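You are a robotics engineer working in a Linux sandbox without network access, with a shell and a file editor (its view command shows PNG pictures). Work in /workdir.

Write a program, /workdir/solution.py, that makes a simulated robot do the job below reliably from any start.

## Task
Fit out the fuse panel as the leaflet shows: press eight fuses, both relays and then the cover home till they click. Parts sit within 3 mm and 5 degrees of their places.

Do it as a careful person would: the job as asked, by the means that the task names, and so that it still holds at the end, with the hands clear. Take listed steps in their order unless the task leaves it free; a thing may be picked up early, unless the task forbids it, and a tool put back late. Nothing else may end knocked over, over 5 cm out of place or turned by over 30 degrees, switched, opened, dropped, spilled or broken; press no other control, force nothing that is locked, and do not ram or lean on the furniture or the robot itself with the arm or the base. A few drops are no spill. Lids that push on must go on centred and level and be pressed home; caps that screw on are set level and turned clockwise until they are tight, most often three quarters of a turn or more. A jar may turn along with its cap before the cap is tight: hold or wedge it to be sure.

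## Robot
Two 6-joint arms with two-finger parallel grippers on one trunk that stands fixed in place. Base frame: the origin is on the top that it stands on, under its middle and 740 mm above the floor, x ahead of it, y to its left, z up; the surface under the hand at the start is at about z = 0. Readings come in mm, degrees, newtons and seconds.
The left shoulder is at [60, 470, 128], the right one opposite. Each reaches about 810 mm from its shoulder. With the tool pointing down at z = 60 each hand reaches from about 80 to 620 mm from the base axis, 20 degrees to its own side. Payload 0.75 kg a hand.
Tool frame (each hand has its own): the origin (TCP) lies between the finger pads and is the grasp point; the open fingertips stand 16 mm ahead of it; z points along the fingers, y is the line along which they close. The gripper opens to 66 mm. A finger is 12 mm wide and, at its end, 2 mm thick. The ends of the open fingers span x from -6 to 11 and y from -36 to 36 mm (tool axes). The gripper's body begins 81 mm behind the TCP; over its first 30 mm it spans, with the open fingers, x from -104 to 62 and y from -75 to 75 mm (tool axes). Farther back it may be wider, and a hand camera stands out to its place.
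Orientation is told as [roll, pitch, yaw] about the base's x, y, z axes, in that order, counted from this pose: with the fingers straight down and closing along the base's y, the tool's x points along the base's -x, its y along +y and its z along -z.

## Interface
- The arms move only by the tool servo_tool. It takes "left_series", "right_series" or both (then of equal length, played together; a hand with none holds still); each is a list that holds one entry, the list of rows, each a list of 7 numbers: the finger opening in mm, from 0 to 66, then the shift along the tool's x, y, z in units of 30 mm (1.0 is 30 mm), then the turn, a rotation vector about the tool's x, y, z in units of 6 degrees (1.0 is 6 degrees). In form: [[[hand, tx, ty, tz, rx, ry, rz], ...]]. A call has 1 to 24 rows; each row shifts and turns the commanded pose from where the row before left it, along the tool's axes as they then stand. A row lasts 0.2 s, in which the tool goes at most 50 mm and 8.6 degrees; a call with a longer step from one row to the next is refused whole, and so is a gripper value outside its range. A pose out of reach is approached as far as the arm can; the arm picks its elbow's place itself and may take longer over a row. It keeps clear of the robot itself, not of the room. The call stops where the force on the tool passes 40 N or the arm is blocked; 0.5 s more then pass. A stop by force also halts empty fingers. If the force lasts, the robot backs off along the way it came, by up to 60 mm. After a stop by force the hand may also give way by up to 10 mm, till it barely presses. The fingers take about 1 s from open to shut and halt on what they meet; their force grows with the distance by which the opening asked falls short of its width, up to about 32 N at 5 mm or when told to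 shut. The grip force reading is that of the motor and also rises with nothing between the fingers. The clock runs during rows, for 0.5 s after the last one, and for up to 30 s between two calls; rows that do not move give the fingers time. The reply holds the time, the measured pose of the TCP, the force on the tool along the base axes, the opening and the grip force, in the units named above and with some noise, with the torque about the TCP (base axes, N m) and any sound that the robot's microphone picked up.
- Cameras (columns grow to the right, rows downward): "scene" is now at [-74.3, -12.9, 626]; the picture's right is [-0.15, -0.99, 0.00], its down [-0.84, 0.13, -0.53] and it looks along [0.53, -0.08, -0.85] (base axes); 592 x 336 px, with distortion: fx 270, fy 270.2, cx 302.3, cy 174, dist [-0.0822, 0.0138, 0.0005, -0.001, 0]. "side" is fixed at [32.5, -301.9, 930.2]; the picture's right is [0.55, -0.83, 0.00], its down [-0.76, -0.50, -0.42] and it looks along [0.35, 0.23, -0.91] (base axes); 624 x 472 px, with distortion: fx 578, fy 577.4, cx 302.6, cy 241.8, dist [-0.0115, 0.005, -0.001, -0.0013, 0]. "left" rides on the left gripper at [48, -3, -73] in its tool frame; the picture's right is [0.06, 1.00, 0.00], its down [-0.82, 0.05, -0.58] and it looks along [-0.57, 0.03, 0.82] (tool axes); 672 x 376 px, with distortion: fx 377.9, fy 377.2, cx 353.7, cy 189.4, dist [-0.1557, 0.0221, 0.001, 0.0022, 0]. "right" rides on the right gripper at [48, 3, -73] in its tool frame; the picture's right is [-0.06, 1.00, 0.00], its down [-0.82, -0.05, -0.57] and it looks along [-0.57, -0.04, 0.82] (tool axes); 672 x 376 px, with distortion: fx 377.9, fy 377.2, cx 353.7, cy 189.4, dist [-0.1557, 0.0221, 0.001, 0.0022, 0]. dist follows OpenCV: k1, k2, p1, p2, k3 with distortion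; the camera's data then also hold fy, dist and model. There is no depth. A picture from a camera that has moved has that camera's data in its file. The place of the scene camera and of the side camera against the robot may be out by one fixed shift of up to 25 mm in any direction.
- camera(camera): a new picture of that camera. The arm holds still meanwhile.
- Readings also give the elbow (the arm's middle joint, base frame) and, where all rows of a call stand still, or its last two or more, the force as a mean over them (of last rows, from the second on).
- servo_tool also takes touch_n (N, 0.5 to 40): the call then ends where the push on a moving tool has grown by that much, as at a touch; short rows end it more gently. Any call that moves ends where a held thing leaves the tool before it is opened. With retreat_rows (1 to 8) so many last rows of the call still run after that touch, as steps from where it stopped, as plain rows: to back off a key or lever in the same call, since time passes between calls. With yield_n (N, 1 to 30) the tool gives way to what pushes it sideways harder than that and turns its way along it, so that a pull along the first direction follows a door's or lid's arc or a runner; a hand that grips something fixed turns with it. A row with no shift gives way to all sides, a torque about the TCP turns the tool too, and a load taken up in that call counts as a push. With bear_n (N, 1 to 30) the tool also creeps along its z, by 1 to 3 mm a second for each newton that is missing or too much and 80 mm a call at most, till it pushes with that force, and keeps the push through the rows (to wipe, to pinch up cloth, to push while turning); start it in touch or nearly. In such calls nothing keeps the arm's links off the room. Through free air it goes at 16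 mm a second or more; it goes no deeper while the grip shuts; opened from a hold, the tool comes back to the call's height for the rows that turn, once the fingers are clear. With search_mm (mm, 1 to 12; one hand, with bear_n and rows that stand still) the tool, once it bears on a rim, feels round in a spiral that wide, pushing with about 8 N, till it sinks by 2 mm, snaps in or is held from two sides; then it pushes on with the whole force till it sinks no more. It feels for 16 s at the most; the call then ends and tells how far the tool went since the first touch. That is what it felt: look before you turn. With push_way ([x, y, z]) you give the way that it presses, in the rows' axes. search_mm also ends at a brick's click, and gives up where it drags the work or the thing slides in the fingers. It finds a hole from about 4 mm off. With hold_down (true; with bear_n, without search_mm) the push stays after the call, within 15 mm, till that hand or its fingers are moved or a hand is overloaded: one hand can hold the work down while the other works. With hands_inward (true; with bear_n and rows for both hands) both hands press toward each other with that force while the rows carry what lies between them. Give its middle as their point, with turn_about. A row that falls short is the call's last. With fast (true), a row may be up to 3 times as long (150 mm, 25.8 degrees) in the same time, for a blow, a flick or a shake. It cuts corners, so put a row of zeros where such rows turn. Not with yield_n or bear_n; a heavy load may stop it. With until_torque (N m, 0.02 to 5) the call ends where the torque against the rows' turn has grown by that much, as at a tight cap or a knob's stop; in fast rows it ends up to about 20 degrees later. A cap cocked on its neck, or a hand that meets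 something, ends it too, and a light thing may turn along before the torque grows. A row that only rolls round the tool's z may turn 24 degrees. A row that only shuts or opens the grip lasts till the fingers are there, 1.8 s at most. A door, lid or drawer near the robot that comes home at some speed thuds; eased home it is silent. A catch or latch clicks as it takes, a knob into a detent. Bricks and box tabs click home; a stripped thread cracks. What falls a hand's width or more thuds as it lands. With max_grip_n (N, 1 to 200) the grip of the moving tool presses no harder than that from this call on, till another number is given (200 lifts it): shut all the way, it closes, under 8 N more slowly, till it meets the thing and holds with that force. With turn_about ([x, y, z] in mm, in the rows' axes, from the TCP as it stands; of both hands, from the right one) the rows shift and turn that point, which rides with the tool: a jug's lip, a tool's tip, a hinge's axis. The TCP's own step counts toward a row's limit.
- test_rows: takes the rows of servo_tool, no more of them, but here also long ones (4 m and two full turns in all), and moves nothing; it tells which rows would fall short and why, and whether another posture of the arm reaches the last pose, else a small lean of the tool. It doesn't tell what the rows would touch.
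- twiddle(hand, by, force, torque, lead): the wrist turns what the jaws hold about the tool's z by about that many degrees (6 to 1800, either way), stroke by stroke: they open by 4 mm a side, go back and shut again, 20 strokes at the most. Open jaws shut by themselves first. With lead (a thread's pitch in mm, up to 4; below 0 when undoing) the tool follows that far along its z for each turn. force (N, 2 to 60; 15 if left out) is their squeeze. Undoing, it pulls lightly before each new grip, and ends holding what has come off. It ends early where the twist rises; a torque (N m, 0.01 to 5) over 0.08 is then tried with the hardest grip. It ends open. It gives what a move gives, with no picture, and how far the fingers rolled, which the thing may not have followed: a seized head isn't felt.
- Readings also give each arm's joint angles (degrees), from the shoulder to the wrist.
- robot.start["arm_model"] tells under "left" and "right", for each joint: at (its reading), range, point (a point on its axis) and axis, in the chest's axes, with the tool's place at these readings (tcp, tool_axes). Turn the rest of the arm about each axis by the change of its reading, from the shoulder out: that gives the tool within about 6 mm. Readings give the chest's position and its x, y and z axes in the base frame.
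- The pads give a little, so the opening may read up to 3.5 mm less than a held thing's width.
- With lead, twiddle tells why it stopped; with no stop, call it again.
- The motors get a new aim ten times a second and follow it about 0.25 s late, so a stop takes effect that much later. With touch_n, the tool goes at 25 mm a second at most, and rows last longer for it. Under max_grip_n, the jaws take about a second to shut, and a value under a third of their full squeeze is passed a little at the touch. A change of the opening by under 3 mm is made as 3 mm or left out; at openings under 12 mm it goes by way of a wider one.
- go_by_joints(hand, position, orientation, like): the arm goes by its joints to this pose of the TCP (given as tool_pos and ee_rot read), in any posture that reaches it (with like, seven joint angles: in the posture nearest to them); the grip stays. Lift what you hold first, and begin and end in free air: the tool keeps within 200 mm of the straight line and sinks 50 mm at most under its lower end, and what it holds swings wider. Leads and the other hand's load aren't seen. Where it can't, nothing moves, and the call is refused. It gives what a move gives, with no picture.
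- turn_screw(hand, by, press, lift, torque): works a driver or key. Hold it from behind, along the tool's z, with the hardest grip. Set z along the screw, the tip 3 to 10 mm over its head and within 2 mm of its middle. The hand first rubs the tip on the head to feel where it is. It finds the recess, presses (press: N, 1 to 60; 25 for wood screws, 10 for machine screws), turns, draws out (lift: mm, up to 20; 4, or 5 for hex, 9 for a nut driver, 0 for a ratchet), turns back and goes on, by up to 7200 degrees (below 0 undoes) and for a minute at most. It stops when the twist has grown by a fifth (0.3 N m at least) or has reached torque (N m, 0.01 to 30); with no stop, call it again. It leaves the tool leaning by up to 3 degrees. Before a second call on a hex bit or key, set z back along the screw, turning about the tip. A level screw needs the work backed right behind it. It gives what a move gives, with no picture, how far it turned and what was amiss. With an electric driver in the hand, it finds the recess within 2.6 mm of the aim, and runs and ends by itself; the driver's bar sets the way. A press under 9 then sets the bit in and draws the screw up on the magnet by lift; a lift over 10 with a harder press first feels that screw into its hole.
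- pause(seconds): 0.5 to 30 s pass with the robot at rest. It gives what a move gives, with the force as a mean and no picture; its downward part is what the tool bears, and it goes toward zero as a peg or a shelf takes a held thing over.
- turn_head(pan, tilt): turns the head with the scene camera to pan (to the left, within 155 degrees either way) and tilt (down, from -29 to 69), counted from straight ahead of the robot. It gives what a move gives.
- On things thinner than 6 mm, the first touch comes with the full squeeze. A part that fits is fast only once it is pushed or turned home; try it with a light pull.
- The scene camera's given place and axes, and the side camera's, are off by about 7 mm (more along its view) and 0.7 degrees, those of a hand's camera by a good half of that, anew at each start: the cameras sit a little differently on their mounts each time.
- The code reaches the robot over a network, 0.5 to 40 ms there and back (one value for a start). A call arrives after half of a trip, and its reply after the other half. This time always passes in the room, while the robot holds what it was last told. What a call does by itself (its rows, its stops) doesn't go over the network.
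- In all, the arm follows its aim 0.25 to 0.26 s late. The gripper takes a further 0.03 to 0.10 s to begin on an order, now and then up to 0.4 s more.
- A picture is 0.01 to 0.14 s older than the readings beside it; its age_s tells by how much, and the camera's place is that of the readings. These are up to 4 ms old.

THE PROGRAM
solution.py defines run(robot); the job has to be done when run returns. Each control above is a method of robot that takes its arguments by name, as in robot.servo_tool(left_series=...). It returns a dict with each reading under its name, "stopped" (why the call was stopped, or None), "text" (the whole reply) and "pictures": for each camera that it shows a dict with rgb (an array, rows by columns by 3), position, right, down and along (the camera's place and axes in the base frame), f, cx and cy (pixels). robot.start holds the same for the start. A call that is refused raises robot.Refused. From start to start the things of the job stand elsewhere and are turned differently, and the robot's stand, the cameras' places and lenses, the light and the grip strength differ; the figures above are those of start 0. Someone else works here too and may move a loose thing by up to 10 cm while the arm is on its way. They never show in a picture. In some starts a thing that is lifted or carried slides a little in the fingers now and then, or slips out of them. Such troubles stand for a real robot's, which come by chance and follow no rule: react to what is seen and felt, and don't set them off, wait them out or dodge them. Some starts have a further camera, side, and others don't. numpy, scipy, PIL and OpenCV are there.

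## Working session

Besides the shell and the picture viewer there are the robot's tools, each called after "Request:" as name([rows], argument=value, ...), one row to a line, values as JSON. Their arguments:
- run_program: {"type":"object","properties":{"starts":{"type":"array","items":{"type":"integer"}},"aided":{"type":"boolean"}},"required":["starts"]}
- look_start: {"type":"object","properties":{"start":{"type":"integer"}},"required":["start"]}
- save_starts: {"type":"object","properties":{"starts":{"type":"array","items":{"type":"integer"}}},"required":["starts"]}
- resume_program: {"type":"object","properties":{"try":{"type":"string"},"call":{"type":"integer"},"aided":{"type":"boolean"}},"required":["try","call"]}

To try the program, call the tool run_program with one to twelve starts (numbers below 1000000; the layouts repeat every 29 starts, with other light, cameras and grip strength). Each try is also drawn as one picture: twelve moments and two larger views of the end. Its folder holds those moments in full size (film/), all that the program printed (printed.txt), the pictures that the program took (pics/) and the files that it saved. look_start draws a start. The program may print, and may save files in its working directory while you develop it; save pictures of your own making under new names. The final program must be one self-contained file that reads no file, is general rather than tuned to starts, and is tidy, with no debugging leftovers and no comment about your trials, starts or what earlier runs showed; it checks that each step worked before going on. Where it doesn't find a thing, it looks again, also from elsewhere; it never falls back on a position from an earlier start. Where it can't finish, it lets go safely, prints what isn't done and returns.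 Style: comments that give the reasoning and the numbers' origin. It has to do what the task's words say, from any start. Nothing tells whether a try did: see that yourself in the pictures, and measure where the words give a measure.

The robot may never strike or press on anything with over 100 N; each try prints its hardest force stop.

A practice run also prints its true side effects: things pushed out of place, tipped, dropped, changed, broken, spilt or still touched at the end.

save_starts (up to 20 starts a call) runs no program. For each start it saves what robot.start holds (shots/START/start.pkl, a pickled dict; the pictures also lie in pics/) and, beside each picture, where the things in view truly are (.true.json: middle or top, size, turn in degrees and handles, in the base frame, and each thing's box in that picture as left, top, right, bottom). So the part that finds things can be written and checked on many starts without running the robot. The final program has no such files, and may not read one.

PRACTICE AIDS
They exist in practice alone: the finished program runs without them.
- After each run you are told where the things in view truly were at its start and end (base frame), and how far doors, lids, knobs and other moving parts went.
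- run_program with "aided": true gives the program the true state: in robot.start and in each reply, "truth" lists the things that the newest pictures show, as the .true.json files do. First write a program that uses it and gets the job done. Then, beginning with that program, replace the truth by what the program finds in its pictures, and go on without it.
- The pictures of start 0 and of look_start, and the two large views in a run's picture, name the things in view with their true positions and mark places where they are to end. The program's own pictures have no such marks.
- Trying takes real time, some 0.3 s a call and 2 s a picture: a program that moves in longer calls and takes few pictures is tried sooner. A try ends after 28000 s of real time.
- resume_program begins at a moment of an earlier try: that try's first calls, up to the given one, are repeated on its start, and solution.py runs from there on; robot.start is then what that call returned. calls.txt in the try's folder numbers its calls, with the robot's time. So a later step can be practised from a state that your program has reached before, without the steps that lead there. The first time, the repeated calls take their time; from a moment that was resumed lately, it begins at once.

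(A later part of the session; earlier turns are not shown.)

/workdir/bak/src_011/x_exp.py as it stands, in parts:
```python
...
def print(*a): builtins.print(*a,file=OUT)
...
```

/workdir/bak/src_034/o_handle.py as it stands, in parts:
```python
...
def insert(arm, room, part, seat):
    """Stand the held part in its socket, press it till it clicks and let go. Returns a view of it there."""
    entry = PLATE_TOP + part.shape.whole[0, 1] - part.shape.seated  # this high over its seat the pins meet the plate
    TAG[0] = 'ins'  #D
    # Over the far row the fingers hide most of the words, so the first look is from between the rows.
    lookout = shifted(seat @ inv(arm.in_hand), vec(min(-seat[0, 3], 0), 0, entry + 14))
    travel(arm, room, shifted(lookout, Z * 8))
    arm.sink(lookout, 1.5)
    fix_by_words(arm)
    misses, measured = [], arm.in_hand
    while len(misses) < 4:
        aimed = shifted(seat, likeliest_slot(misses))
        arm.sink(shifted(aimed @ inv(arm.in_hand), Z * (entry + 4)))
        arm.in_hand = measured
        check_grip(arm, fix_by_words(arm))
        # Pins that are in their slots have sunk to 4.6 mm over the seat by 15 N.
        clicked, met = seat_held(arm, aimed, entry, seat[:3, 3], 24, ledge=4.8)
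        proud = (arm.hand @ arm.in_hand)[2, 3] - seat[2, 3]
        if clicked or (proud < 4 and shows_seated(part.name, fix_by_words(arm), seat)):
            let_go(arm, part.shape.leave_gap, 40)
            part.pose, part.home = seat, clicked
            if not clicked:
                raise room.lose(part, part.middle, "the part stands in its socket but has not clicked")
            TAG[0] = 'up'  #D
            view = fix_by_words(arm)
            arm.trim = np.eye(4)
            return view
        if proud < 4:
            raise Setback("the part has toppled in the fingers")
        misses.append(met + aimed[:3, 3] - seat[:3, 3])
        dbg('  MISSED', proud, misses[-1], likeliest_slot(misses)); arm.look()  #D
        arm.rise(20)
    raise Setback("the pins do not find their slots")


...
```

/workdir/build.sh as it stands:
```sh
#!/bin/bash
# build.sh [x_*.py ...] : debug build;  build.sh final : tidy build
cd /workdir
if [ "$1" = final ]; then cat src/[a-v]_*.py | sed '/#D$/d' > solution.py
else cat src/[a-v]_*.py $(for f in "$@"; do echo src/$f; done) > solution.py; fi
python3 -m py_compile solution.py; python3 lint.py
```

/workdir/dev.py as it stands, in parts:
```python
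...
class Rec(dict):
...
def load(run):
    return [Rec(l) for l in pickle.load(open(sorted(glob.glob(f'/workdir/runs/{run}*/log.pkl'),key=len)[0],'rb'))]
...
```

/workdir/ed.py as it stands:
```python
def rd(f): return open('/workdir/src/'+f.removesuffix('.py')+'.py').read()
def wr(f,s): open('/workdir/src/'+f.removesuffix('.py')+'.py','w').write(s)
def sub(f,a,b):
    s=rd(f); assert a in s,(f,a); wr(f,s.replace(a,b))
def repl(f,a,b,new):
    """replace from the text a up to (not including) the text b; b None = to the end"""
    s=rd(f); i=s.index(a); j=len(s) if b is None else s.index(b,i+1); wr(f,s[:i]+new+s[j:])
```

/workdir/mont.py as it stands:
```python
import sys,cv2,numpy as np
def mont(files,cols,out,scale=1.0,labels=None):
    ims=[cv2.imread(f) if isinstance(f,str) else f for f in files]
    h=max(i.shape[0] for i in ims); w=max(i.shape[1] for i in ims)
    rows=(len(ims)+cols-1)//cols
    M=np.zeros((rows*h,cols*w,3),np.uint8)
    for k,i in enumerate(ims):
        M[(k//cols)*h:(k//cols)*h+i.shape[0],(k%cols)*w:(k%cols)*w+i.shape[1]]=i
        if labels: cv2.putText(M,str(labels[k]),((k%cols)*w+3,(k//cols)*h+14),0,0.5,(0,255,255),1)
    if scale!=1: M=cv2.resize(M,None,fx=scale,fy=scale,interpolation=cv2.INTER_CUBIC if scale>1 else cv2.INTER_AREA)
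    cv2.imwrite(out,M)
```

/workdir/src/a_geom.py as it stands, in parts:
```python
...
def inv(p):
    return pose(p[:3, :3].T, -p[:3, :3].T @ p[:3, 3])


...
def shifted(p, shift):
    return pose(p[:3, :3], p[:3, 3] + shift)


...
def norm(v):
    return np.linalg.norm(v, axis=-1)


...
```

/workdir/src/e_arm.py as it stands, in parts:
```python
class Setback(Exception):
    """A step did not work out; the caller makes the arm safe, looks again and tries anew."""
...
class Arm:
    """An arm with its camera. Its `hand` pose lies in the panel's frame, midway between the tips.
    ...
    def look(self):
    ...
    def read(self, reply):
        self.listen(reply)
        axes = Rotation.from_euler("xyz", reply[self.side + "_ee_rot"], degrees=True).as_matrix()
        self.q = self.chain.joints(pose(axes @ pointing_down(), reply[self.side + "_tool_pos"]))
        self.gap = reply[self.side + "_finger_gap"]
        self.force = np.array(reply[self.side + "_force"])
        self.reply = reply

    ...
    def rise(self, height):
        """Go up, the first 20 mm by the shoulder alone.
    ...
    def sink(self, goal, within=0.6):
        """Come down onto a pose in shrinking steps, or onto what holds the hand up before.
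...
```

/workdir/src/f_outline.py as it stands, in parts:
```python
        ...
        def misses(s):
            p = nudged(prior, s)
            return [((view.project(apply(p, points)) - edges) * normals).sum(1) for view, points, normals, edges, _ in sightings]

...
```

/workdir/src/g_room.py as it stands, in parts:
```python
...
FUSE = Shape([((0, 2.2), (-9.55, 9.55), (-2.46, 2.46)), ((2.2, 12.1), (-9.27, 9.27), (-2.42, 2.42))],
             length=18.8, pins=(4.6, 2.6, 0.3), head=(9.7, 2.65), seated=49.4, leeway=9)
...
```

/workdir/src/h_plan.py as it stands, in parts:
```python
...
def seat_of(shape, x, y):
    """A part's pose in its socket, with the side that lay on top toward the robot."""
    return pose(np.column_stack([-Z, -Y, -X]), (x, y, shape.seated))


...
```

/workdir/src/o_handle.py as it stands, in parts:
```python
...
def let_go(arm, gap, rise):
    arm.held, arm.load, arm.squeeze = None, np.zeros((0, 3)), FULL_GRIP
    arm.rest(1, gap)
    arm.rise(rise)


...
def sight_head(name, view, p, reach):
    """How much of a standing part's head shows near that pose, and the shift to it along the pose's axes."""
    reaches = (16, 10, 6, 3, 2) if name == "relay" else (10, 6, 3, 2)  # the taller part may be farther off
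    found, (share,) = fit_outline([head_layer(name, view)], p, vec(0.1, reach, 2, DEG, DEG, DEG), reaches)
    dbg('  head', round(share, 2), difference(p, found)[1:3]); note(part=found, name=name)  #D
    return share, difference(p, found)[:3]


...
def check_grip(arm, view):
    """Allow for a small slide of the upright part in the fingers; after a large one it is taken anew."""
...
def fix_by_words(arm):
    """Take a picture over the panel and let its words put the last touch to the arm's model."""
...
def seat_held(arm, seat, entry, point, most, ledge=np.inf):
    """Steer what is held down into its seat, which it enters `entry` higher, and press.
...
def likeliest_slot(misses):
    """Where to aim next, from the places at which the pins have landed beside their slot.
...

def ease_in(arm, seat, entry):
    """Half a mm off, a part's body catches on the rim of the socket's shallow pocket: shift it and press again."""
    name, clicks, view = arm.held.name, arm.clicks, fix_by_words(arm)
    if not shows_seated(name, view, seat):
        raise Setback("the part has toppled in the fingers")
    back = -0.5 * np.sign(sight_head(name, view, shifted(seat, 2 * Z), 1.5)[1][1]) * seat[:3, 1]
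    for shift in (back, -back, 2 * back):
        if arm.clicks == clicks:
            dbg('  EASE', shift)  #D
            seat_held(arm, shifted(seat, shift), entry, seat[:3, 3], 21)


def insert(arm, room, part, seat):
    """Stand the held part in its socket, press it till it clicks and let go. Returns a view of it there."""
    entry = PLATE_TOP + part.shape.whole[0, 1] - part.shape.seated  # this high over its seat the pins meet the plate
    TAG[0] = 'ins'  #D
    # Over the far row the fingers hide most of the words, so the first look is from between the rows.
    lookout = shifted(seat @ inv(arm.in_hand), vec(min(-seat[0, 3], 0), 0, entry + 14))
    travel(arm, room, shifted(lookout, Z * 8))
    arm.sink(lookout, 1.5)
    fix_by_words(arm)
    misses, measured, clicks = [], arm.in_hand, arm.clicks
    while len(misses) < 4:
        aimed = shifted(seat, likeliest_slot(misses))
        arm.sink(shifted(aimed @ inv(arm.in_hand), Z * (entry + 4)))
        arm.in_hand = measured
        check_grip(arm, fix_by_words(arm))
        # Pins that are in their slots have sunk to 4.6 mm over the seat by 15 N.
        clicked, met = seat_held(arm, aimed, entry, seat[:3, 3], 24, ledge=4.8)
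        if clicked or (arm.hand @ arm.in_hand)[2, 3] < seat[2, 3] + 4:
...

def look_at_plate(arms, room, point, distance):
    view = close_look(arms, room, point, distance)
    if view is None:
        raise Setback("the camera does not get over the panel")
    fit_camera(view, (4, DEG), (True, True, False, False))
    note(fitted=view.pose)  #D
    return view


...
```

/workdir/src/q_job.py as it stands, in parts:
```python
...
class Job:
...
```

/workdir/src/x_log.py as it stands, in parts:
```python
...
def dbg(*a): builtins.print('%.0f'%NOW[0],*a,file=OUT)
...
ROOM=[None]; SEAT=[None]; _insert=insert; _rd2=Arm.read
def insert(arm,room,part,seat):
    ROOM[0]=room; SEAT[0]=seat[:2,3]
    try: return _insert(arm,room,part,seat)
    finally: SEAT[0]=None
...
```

```bash
cd /workdir && awk '$1>=655 && $1<=686' runs/042_start141/out.txt | grep -v "true" | sed 's/  */ /g' | cut -c1-90;  awk '$1>=679 && $1<=686' runs/042_start141/out.txt | grep  "true" | sed 's/  */ /g' | cut -c1-90; grep -h -B3 -A3 "fingers shut on nothing\|landed on" runs/042_start134/out.txt | cut -c1-150
```

```text
655 down 10.1 [ 1.4 -0.21] 10.5 [-1.8 -6.2 2.2]
656 down 8.5 [0.92 0.43] 9.2 [ 0.5 -0.2 2.1]
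656 down 7.2 [0.28 0.11] 7.0 [-0.4 0.7 2.8]
657 down 5.0 [-0.29 0.39] 6.3 [0.8 1. 3.6]
658 down 4.3 [-0.45 0.97] 5.3 [0.2 2.5 6.3]
658 down 3.3 [-0.4 1.07] 4.5 [-1.7 0.4 6.6]
659 down 2.4 [-0.44 1.34] 3.8 [-4. -0.8 9.9]
660 press 3 [-20.76 -26.18 46.25] [-2.4 -0.8 11.8] 18.0
661 press 6 [-20.56 -26.15 45.65] [-3.6 1.2 15.6] 18.0
661 press 9 [-20.66 -26.52 44.15] [-2.2 -3. 17. ] 18.0
662 press 12 [-20.73 -26.53 44.17] [-3.1 -1.2 23.6] 18.0
663 press 15 [-20.71 -26.56 44.18] [-4.1 -1.2 27.2] 18.0
664 press 18 [-20.7 -26.53 44.18] [-3.4 -1. 33.5] 18.0
664 fix 10 [-0.02 -0.01 0.1 -0.11 0.02 0.04]
664 head 0.97 [-0.56 0.78]
664 head 0.94 [-0.76 1.19]
664 EASE [-0. -0.5 -0. ]
665 down -1.9 [-0.27 1.06] 0.2 [ -6.1 -11.8 7.8]
666 press 3 [-19.7 -26.59 44.07] [-5.7 -5.4 11.7] 18.0
667 press 6 [-19.47 -26.6 44.09] [-6.7 -6.6 17.8] 18.0
667 press 9 [-19.42 -26.65 44.02] [-7.8 -5.2 22.8] 18.0
668 press 12 [-19.49 -26.64 44.04] [-7.9 -7.8 24.4] 18.0
669 press 15 [-19.39 -26.66 44.04] [-10.2 -9.4 31.2] 18.0
670 EASE [0. 0.5 0. ]
670 down -1.9 [ 0.97 -0.03] 0.1 [-6.7 -9.7 8.3]
671 press 3 [-19.18 -26.54 44.08] [ -6.8 -12.1 14.1] 18.0
672 press 6 [-19.08 -26.44 43.98] [ -8.2 -10.5 17.5] 18.0
672 press 9 [-19.03 -26.45 43.91] [ -7.7 -12.3 21.5] 18.0
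673 press 12 [-19.14 -26.47 43.9 ] [-12. -14.1 27.8] 18.0
674 EASE [-0. -1. -0.]
675 down -2.0 [1.34 1.49] 0.1 [0. 5.3 0.2]
675 press 3 [-18.91 -26.63 43.97] [2.3 5.3 2. ] 18.0
676 press 6 [-18.9 -26.61 43.98] [1.2 2.1 4.8] 18.0
677 press 9 [-19.01 -26.62 43.97] [-2. 1.1 12.5] 18.0
678 press 12 [-18.98 -26.62 43.99] [-5.4 -1.7 19.7] 18.0
678 press 15 [-18.95 -26.55 44. ] [-3.8 -3.7 23.6] 18.0
679 press 18 [-18.95 -26.53 44.01] [-4.1 -4. 26.4] 18.0
680 press 21 [-18.92 -26.65 44.02] [-6.2 -4. 32.3] 18.0
680 heard snap
683 fix 10 [ 0.12 0.05 -0.13 -0.1 0.04 0.03]
683 head 1.0 [-0.32 -0.45]
683 RESULT blue -17.0 -27
683 fetch red [ -70.63 -308.47 2.46] right gap 31.1 lean 0 -> [110. -50. 1.7]
679 true [0. 1. 1.] 2 0.0 hand [-18.95 -26.53 44.01] roll 0.1 gap 18.0
680 true [0. 1. 1.] 2 0.0 hand [-18.92 -26.65 44.02] roll 0.1 gap 18.0
680 true [0. 0. 1.] 2 0.0 hand [-18.93 -26.68 43.92] roll 0.2 gap 18.0
681 true [0. 0. 1.] 1 0.0 hand [-18.26 -25.84 44.66] roll 0.2 gap 27.8
682 true [0. 0. 1.] 1 0.0 hand [-17.54 -22.02 60.6 ] roll -2.0 gap 27.8
683 true [0. 0. 1.] 1 0.0 hand [-18. -20.62 79.46] roll -2.2 gap 27.8
333   refit pick [0.93] [-0.13  0.39 -2.17 -0.    0.24  3.1 ]
336   sunk [-0.51 -0.4  -0.37] [-4.4 -4.6  1.5]
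338   gap 0.0
338 SETBACK the fingers shut on nothing
352 search [103.82  -3.59   2.46] 130 3
355   examine green 1 True [104.23 -31.63   2.46] [0. 0. 1.] 0.8 0.62
359   examine green 2 True [104.28 -31.63   2.46] [0. 0. 1.] 0.69 0.95
--
1070 fetch relay [ 92.33 101.16   7.5 ] left gap 34.0 lean -15 -> [-130.    -10.      4.29]
1091   refit pick [0.5] [-4.48 -3.61  3.35 -0.11  0.59  0.06]
1095   sunk [ 0.48 -1.13 11.33] [ 2.2 -1.9  0.1]
1095 SETBACK the fingers landed on something
1123 search [87.85 97.55  7.4 ] 130 3
1135   examine relay 1 True [ 91.14 100.7    7.5 ] [0. 0. 1.] 0.6 0.17
1139   examine relay 2 True [89.38 98.9  10.54] [-0.28 -0.    0.96] 0.57 0.85
```

```bash
cd /workdir && python3 - <<'E'
from ed import *
repl('o_handle','def ease_in(','def insert(','')
repl('o_handle','    misses, measured, clicks = [], arm.in_hand, arm.clicks','def look_at_plate','''    misses, measured = [], arm.in_hand
    for _ in range(5):
        aimed = shifted(seat, likeliest_slot(misses))
        arm.sink(shifted(aimed @ inv(arm.in_hand), Z * (entry + 4)))
        arm.in_hand = measured
        check_grip(arm, fix_by_words(arm))
        # Pins that are in their slots have sunk to 4.6 mm over the seat by 15 N.
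        clicked, met = seat_held(arm, aimed, entry, seat[:3, 3], 24, ledge=4.8)
        if clicked:
            let_go(arm, part.shape.leave_gap, 40)
            part.pose, part.home = seat, True
            TAG[0] = 'up'  #D
            view = fix_by_words(arm)
            arm.trim = np.eye(4)
            return view
        # One that gets lower has the right aim; its body has caught on the rim of the socket's shallow pocket.
        if (arm.hand @ arm.in_hand)[2, 3] > seat[2, 3] + 4:
            misses.append(met + aimed[:3, 3] - seat[:3, 3])
        dbg('  MISSED', (arm.hand @ arm.in_hand)[2, 3] - seat[2, 3], misses, likeliest_slot(misses)); arm.look()  #D
        arm.rise(20)
    raise Setback("the part does not go into its socket")


''')
E
cat > src/x_tilt.py <<'E'

# test hook: push sideways on the first press, so that parts stall on the rim
RNG=np.random.default_rng(3); _yield=Arm.yielding; DONE=set()
def yielding(arm,force,point):
    key=tuple(point.round())
    if SEAT[0] is not None and key not in DONE:
        DONE.add(key); force=force+Y*RNG.choice((-0.8,0.8))
    return _yield(arm,force,point)
Arm.yielding=yielding
Job.close=lambda s:None
E
./build.sh x_log.py x_tilt.py
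```

```text
ATTR? arm __dict__ 2218
ATTR? room __dict__ 2220
```

Request:
run_program(starts=[141,136], aided=true)

```text
start 141: the program ran to its end; ended at 1155 s after 877 calls; force stops 0; side effects: none; picture: runs/043_start141/film.png
truly, at the start (base frame, mm): red blade fuse middle [284.0, -415.0, 3.0], turned -6.0 degrees; blue blade fuse middle [281.0, -251.0, 3.0], turned -173.0 degrees; orange blade fuse middle [470.0, 28.0, 3.0], turned 178.0 degrees; green blade fuse middle [229.0, -183.0, 3.0], turned 49.0 degrees; brown blade fuse middle [464.0, -265.0, 3.0], turned -73.0 degrees; yellow blade fuse middle [371.0, -270.0, 3.0], turned -129.0 degrees; red blade fuse middle [419.0, -455.0, 3.0], turned 133.0 degrees; blue blade fuse middle [478.0, -338.0, 3.0], turned 53.0 degrees; relay middle [541.0, -412.0, 8.0], turned -39.0 degrees; relay middle [202.0, -125.0, 8.0], turned -19.0 degrees; clear panel cover middle [251.0, 73.0, 28.0], turned 5.0 degrees; food mill bowl middle [377.0, 515.0, 66.0], turned -90.0 degrees; purple blade fuse middle [301.0, -303.0, 18.0], turned -93.0 degrees; fuse holder middle [320.0, -325.0, 9.0], turned -93.0 degrees; white blade fuse middle [227.0, -342.0, 18.0], turned -93.0 degrees; leaflet middle [629.0, 490.0, 133.0], turned -90.0 degrees
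truly, at the end (base frame, mm): red blade fuse middle [338.0, -104.0, 41.0], turned 90.0 degrees; blue blade fuse middle [338.0, -137.0, 40.0], turned 90.0 degrees; orange blade fuse middle [385.0, -104.0, 40.0], turned 90.0 degrees; green blade fuse middle [385.0, -137.0, 40.0], turned 90.0 degrees; brown blade fuse middle [338.0, -38.0, 41.0], turned 90.0 degrees; yellow blade fuse middle [338.0, -71.0, 41.0], turned -90.0 degrees; red blade fuse middle [385.0, -38.0, 40.0], turned 90.0 degrees; blue blade fuse middle [385.0, -71.0, 40.0], turned 90.0 degrees; relay middle [385.0, -178.0, 47.0], turned 90.0 degrees; relay middle [338.0, -178.0, 47.0], turned 90.0 degrees; clear panel cover middle [251.0, 73.0, 28.0], turned 5.0 degrees; food mill bowl middle [377.0, 515.0, 66.0], turned -90.0 degrees; small pumpkin roll middle [265.0, -570.0, 37.0], turned -90.0 degrees; white blade fuse middle [227.0, -342.0, 18.0], turned -93.0 degrees; sugared slate board middle [265.0, -570.0, 4.0], turned -90.0 degrees; fuse holder middle [319.0, -326.0, 9.0], turned -93.0 degrees
Setback: the part has slid in the fingers
Setback: stopped in row 6 (right hand): the held thing left the tool; the commanded pose is now the measured one
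VERDICT [('clear', 0, 0, None)] [1. 3.]

start 136: the program ran to its end; ended at 1187 s after 860 calls; force stops 0; side effects: none; picture: runs/043_start136/film.png
truly, at the start (base frame, mm): red blade fuse middle [486.0, -124.0, 3.0], turned -26.0 degrees; blue blade fuse middle [175.0, -117.0, 3.0], turned -116.0 degrees; orange blade fuse middle [357.0, -377.0, 3.0], turned -125.0 degrees; green blade fuse middle [489.0, -25.0, 3.0], turned 88.0 degrees; brown blade fuse middle [187.0, -171.0, 3.0], turned 125.0 degrees; yellow blade fuse middle [223.0, -63.0, 3.0], turned -99.0 degrees; red blade fuse middle [182.0, -38.0, 3.0], turned 175.0 degrees; blue blade fuse middle [260.0, -364.0, 3.0], turned 132.0 degrees; relay middle [229.0, -125.0, 8.0], turned -76.0 degrees; relay middle [414.0, -366.0, 8.0], turned -63.0 degrees; clear panel cover middle [294.0, 127.0, 28.0], turned -153.0 degrees; fuse holder middle [355.0, -260.0, 9.0], turned -90.0 degrees; purple blade fuse middle [335.0, -239.0, 18.0], turned -90.0 degrees; white blade fuse middle [263.0, -281.0, 18.0], turned -90.0 degrees; small pumpkin roll middle [265.0, -520.0, 37.0], turned -90.0 degrees; sugared slate board middle [265.0, -520.0, 4.0], turned -90.0 degrees
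truly, at the end (base frame, mm): red blade fuse middle [385.0, 12.0, 40.0], turned 90.0 degrees; blue blade fuse middle [385.0, -21.0, 40.0], turned 90.0 degrees; orange blade fuse middle [385.0, -54.0, 40.0], turned 90.0 degrees; green blade fuse middle [385.0, -87.0, 40.0], turned 90.0 degrees; brown blade fuse middle [338.0, 12.0, 41.0], turned 90.0 degrees; yellow blade fuse middle [338.0, -21.0, 41.0], turned 90.0 degrees; red blade fuse middle [338.0, -54.0, 41.0], turned 90.0 degrees; blue blade fuse middle [338.0, -87.0, 40.0], turned 90.0 degrees; relay middle [338.0, -128.0, 47.0], turned 90.0 degrees; relay middle [385.0, -128.0, 46.0], turned 90.0 degrees; clear panel cover middle [294.0, 127.0, 28.0], turned -153.0 degrees; food mill bowl middle [377.0, 565.0, 66.0], turned -90.0 degrees; small pumpkin roll middle [265.0, -520.0, 37.0], turned -90.0 degrees; sugared slate board middle [265.0, -520.0, 4.0], turned -90.0 degrees; mill paddle middle [325.0, 325.0, 62.0], turned -90.0 degrees; bearing sleeve middle [410.0, 360.0, 32.0], turned -90.0 degrees
VERDICT [('clear', 0, 0, None)] [1. 4.]
```

```bash
cd /workdir && ls v | head -50 | tr '\n' ' '; python3 - <<'E'
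from dev import *
L=[l for l in load('043_start136') if l['kind']=='pic' and l['tag'] in('leaflet','review')]
ims=[cv2.imdecode(l['view']['rgb'],1)[...,::-1] for l in L[:2]]
cv2.imwrite('v/a.png',np.vstack([cv2.resize(i,None,fx=2,fy=2,interpolation=cv2.INTER_CUBIC) for i in ims]))
E
ls *.md *.txt 2>/dev/null
```

```text
D1.pkl D2.pkl D4.pkl S.pkl a.png b.png ba.pkl c.png cams.pkl d.png e1.png e2.png e3.png e4.png e5.png panels.pkl plate.npy scatter.png 
```

View /workdir/v/a.png

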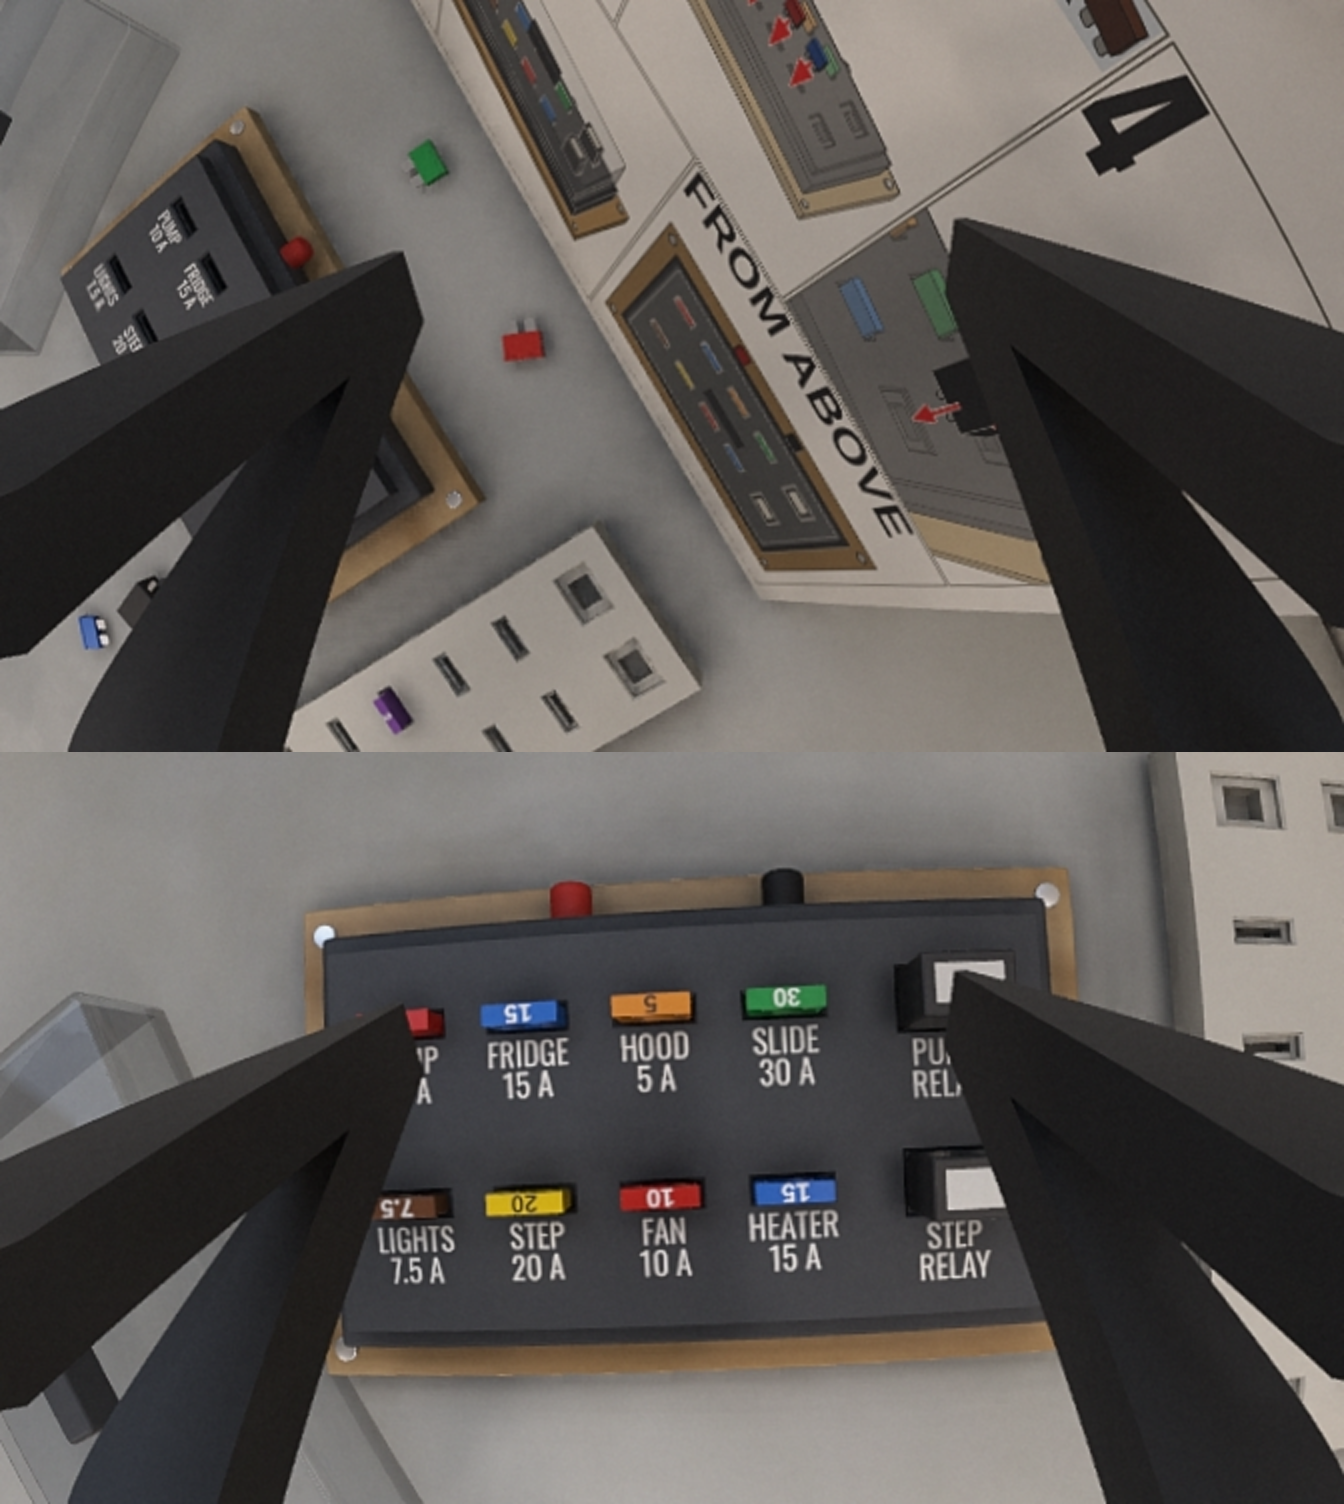

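```bash
cd /workdir && for s in 141 136; do echo == $s; grep -h "MISSED\|TIGHT\|SETBACK\|LEANS\|RESULT" runs/043_start$s/out.txt | cut -c1-60 | tr '\n' ';'; echo; grep FINAL runs/043_start$s/out.txt | sed 's/.*array(\[//; s/ //g' | tr '\n' ' '; echo; done; grep -h -B3 -A9 "MISSED" runs/043_start*/out.txt | sed 's/  */ /g' | cut -c1-90 | head -60
```

```text
== 141
386   MISSED 5.745774561874036 [array([-0.06, -0.12,  8.24]);401 RESULT green 30.0 -27;507 RESULT orange 30.0 6;567 SETBACK the part has slid in the fingers;642 RESULT blue 30.0 39;684 RESULT red 30.0 72;763 RESULT blue -17.0 -27;832 RESULT red -17.0 6;865 SETBACK stopped in row 6 (right hand): the held thing le;960 RESULT yellow -17.0 39;1041 RESULT brown -17.0 72;1081 RESULT relay 30.0 -68;1142 RESULT relay -17.0 -68;
0.,0.,0.]),1,0.0,'green') 0.,0.,0.]),1,0.0,'orange') 0.,0.,0.]),0,0.0,'blue') 0.,0.,0.]),0,0.0,'red') 0.,0.,0.]),0,0.0,'blue') 0.,0.,1.]),3,0.0,'red') 0.,0.,1.]),2,0.0,'yellow') 0.,0.,1.]),1,0.0,'brown') 0.,0.,1.]),1,0.0,'relay') 0.,0.,1.]),1,0.0,'relay') 1155FINALclear00None 
== 136
408   MISSED 5.3154760316084975 [array([ 0.23, -0.36,  8.29];425 RESULT green 30.0 -27;503 RESULT orange 30.0 6;580 RESULT blue 30.0 39;645 RESULT red 30.0 72;726 RESULT blue -17.0 -27;825 RESULT red -17.0 6;918 RESULT yellow -17.0 39;1010 RESULT brown -17.0 72;1088 RESULT relay 30.0 -68;1166 RESULT relay -17.0 -68;
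0.,0.,0.]),0,0.0,'green') 0.,0.,0.]),0,0.0,'orange') 0.,0.,0.]),1,0.0,'blue') 0.,0.,0.]),0,0.0,'red') 0.,0.,0.]),1,0.0,'blue') 0.,0.,1.]),4,0.0,'red') 0.,0.,1.]),2,0.0,'yellow') 0.,0.,1.]),3,0.0,'brown') 0.,0.,0.]),0,0.0,'relay') 0.,0.,1.]),0,0.0,'relay') 1187FINALclear00None 
407 true [0. 1. 5.] 2 0.0 hand [ 28.54 -26.41 50.46] roll -0.9 gap 17.8
407 press 6 [ 28.54 -26.41 50.46] [-4. -5.4 17.1] 17.8
408 true [0. 1. 5.] 3 1.0 hand [ 28.74 -26.49 50.46] roll -0.6 gap 17.8
408 MISSED 5.3154760316084975 [array([ 0.23, -0.36, 8.29])] [-1. 0.25 0. ]
409 true [ 1. 4. 21.] 3 1.0 hand [ 29.62 -23.66 66.18] roll -2.6 gap 17.8
410 true [-3. 1. 20.] 3 1.0 hand [ 25.75 -27.07 65.41] roll -1.1 gap 17.8
411 true [-2. 1. 20.] 4 0.0 hand [ 26.07 -26.64 64.62] roll -1.3 gap 17.8
411 true [ 0. 1. 18.] 4 0.0 hand [ 28.45 -27.01 63.14] roll -1.5 gap 17.8
412 true [-2. 1. 15.] 3 0.0 hand [ 26.49 -26.96 60.36] roll -0.8 gap 17.8
413 true [-2. 1. 15.] 3 0.0 hand [ 26.49 -26.76 60.36] roll -0.8 gap 17.8
414 true [-2. 1. 13.] 4 0.0 hand [ 26.4 -26.89 58.82] roll -0.7 gap 17.8
414 fix 3 [-0.14 -0.16 0.12 -0.06 -0. 0.1 ]
414 head 0.98 [-0.24 0.05]
--
385 true [0. 1. 5.] 1 1.0 hand [ 28.82 -26.03 51.15] roll -0.8 gap 17.7
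385 press 6 [ 28.82 -26.03 51.15] [-3.1 -1.7 16.6] 17.7
386 true [0. 1. 5.] 2 1.0 hand [ 28.81 -26.07 51.05] roll -0.7 gap 17.7
386 MISSED 5.745774561874036 [array([-0.06, -0.12, 8.24])] [1. 0. 0.]
387 true [ 2. 2. 22.] 3 1.0 hand [ 30.44 -24.94 67.34] roll -2.4 gap 17.7
388 true [ 1. 2. 23.] 2 1.0 hand [ 29.24 -25.68 68.14] roll -1.3 gap 17.7
389 true [ 2. 1. 20.] 2 0.0 hand [ 30.26 -26.72 65.8 ] roll -1.0 gap 17.7
390 true [ 1. 0. 14.] 2 0.0 hand [ 29.58 -27.36 59.95] roll -0.2 gap 17.7
390 true [ 1. 0. 12.] 2 0.0 hand [ 29.47 -27.5 58.05] roll -0.0 gap 17.7
390 fix 3 [-0.06 0.35 -0.19 -0.16 -0.02 0.12]
390 head 1.0 [0. 0.31]
391 true [ 0. 1. 11.] 2 1.0 hand [ 28.79 -26.33 56.87] roll -0.0 gap 17.7
391 down 10.8 [-0.48 0.61] 11.5 [-2.3 -2.9 1.7]
```

```bash
cd /workdir && cat > st6.py <<'E'
from dev import *
import re,ast
PY={0:-10,3:-10,6:-10,7:-110,11:-110,25:-110,27:-110,13:-160}
rows=[]
for d in sorted(sum((glob.glob('runs/%s*'%r) for r in sys.argv[1:]),[])):
    txt=open(d+'/out.txt').read(); T={}
    for m in re.finditer(r'FINAL (\w+) (\S+) (\S+) \(array\(\[(.*?)\]\), (\d+)',txt): T[m.group(1),float(m.group(2)),float(m.group(3))]=int(m.group(5))
    L=[l for l in load(d[5:]) if l['kind']=='pic']
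    ups=[l for l in L if l['tag']=='up' and 'part' in l]; rev=[l for l in L if l['tag']=='review'][:1]
    for (n,x,y),t in T.items():
        if n in('relay','clear'): continue
        seat=seat_of(FUSE,x,y); u=[l for l in ups if norm((l['part']-seat)[:2,3])<4]
        if not u or not rev: continue
        r=[t,x,y,u[-1]['side']=='left']
        for l in (u[-1],rev[0]):
            v=Rec(l)['v']; v.pose=l.get('fitted',v.pose)
            s,o=sight_head(n,v,shifted(seat,0.5*Z),1.5); r+=[s,o[1],o[2]]
        rows.append(r)
R=np.array(rows,float); np.save('/tmp/R.npy',R)
for t in range(10):
    r=R[R[:,0]==t]
    if len(r): print(t,len(r),'up',r[:,5:7].mean(0),r[:,5:7].std(0),'rev',r[r[:,7]>.6][:,8:].mean(0),r[r[:,7]>.6][:,8:].std(0))
print(R[R[:,0]>=3]); print(R[(R[:,0]<3)&(abs(R[:,6])>0.5)])
E
python3 st6.py 033 037 042 043 2>&1 | tail -40
```

```text
0 77 up [-0.29 -0.09] [0.28 0.2 ] rev [-0.15 -0.38] [0.23 0.11]
1 120 up [-0.39 -0.2 ] [0.34 0.25] rev [-0.15 -0.37] [0.63 0.28]
2 21 up [-0.43 -0.35] [0.17 0.2 ] rev [-0.11 -0.45] [0.81 0.18]
3 6 up [-0.27 -0.4 ] [0.11 0.28] rev [-0.23 -0.51] [0.12 0.05]
4 2 up [-0.2  -0.51] [0.22 0.23] rev [ 0.06 -0.51] [0. 0.]
9 1 up [-0.15 -0.37] [0. 0.] rev [-0.35 -0.58] [0. 0.]
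[[  3.    30.     6.     0.     0.97  -0.48  -0.85   0.58  -0.21   0.77]
 [  4.    30.    39.     0.     1.    -0.42  -0.75   0.54  -0.27  -0.77]
 [  3.   -17.    39.     0.     1.    -0.26  -0.41   0.9   -0.36  -0.58]
 [  3.   -17.    39.     0.     1.    -0.31  -0.51   0.94  -0.36  -0.54]
 [  9.   -17.    72.     0.     0.87  -0.15  -0.37   1.    -0.35  -0.58]
 [  3.   -17.     6.     0.     1.    -0.26   0.09   0.88  -0.06  -0.45]
 [  4.   -17.     6.     0.     1.     0.02  -0.28   1.     0.06  -0.51]
 [  3.   -17.    72.     0.     0.87  -0.21  -0.28   1.    -0.23  -0.46]
 [  3.   -17.     6.     0.     1.    -0.1   -0.42   1.    -0.16  -0.5 ]]
[[  2.    30.     6.     0.     1.    -0.22  -0.52   0.6   -0.19  -0.61]
 [  0.    30.   -27.     0.     1.    -0.22  -0.52   0.6   -0.25  -0.54]
 [  1.    30.   -27.     0.     0.99  -0.28  -0.54   1.    -0.41  -0.73]
 [  1.    30.     6.     0.     0.99  -0.72  -0.58   0.67  -0.44  -0.63]
 [  1.    30.   -27.     0.     1.    -0.09  -0.55   0.76  -0.28  -0.57]
 [  1.    30.   -27.     0.     1.    -0.06  -0.52   0.77  -0.16  -0.81]
 [  1.    30.    72.     0.     0.99  -0.73  -0.53   0.     0.     0.  ]
 [  2.   -17.    39.     0.     1.    -0.39  -0.57   0.62  -0.45  -0.43]
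 [  2.    30.     6.     0.     0.96  -0.48  -0.5    0.6   -0.13  -0.71]
 [  1.    30.    39.     0.     1.    -0.94  -0.54   0.81  -0.46  -0.56]
 [  1.    30.     6.     0.     0.94  -0.74  -0.58   0.65  -0.37  -0.75]
 [  1.    30.    39.     0.     1.    -0.74  -0.62   0.79  -0.2   -0.62]
 [  2.    30.   -27.     0.     0.99  -0.18  -0.73   0.76  -0.21  -0.63]
 [  1.    30.   -27.     0.     1.     0.13  -0.77   0.88  -0.18  -0.61]
 [  1.    30.   -27.     0.     0.97  -0.23  -0.55   0.64  -0.2   -0.69]
 [  2.    30.    39.     0.     1.    -0.6   -0.55   0.56  -0.29  -0.74]
 [  2.    30.   -27.     0.     1.     0.02  -0.61   0.82  -0.13  -0.53]
 [  2.    30.    72.     0.     1.    -0.78  -0.56   0.72  -0.62  -0.66]
 [  1.    30.   -27.     0.     0.99  -0.42  -0.5    0.92  -0.42  -0.45]
 [  1.    30.   -27.     0.     1.    -0.03  -0.54   0.94  -0.31  -0.44]
 [  1.    30.     6.     0.     0.96  -0.09  -0.61   0.6    0.14  -0.66]
 [  0.    30.   -27.     0.     1.    -0.33  -0.51   0.66  -0.39  -0.4 ]
 [  1.    30.     6.     0.     1.     0.18  -0.62   0.64   0.21  -0.52]
 [  1.    30.    39.     0.     1.    -0.19  -0.52   0.77  -0.03  -0.53]
 [  1.   -17.   -27.     0.     1.    -0.39  -0.59   1.    -0.35  -0.59]]
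```

```bash
cd /workdir && ./build.sh x_log.py && wc -l solution.py && ls runs | tail -3
```

```text
ATTR? arm __dict__ 2218
ATTR? room __dict__ 2220
2264 solution.py
042_start141
043_start136
043_start141
```

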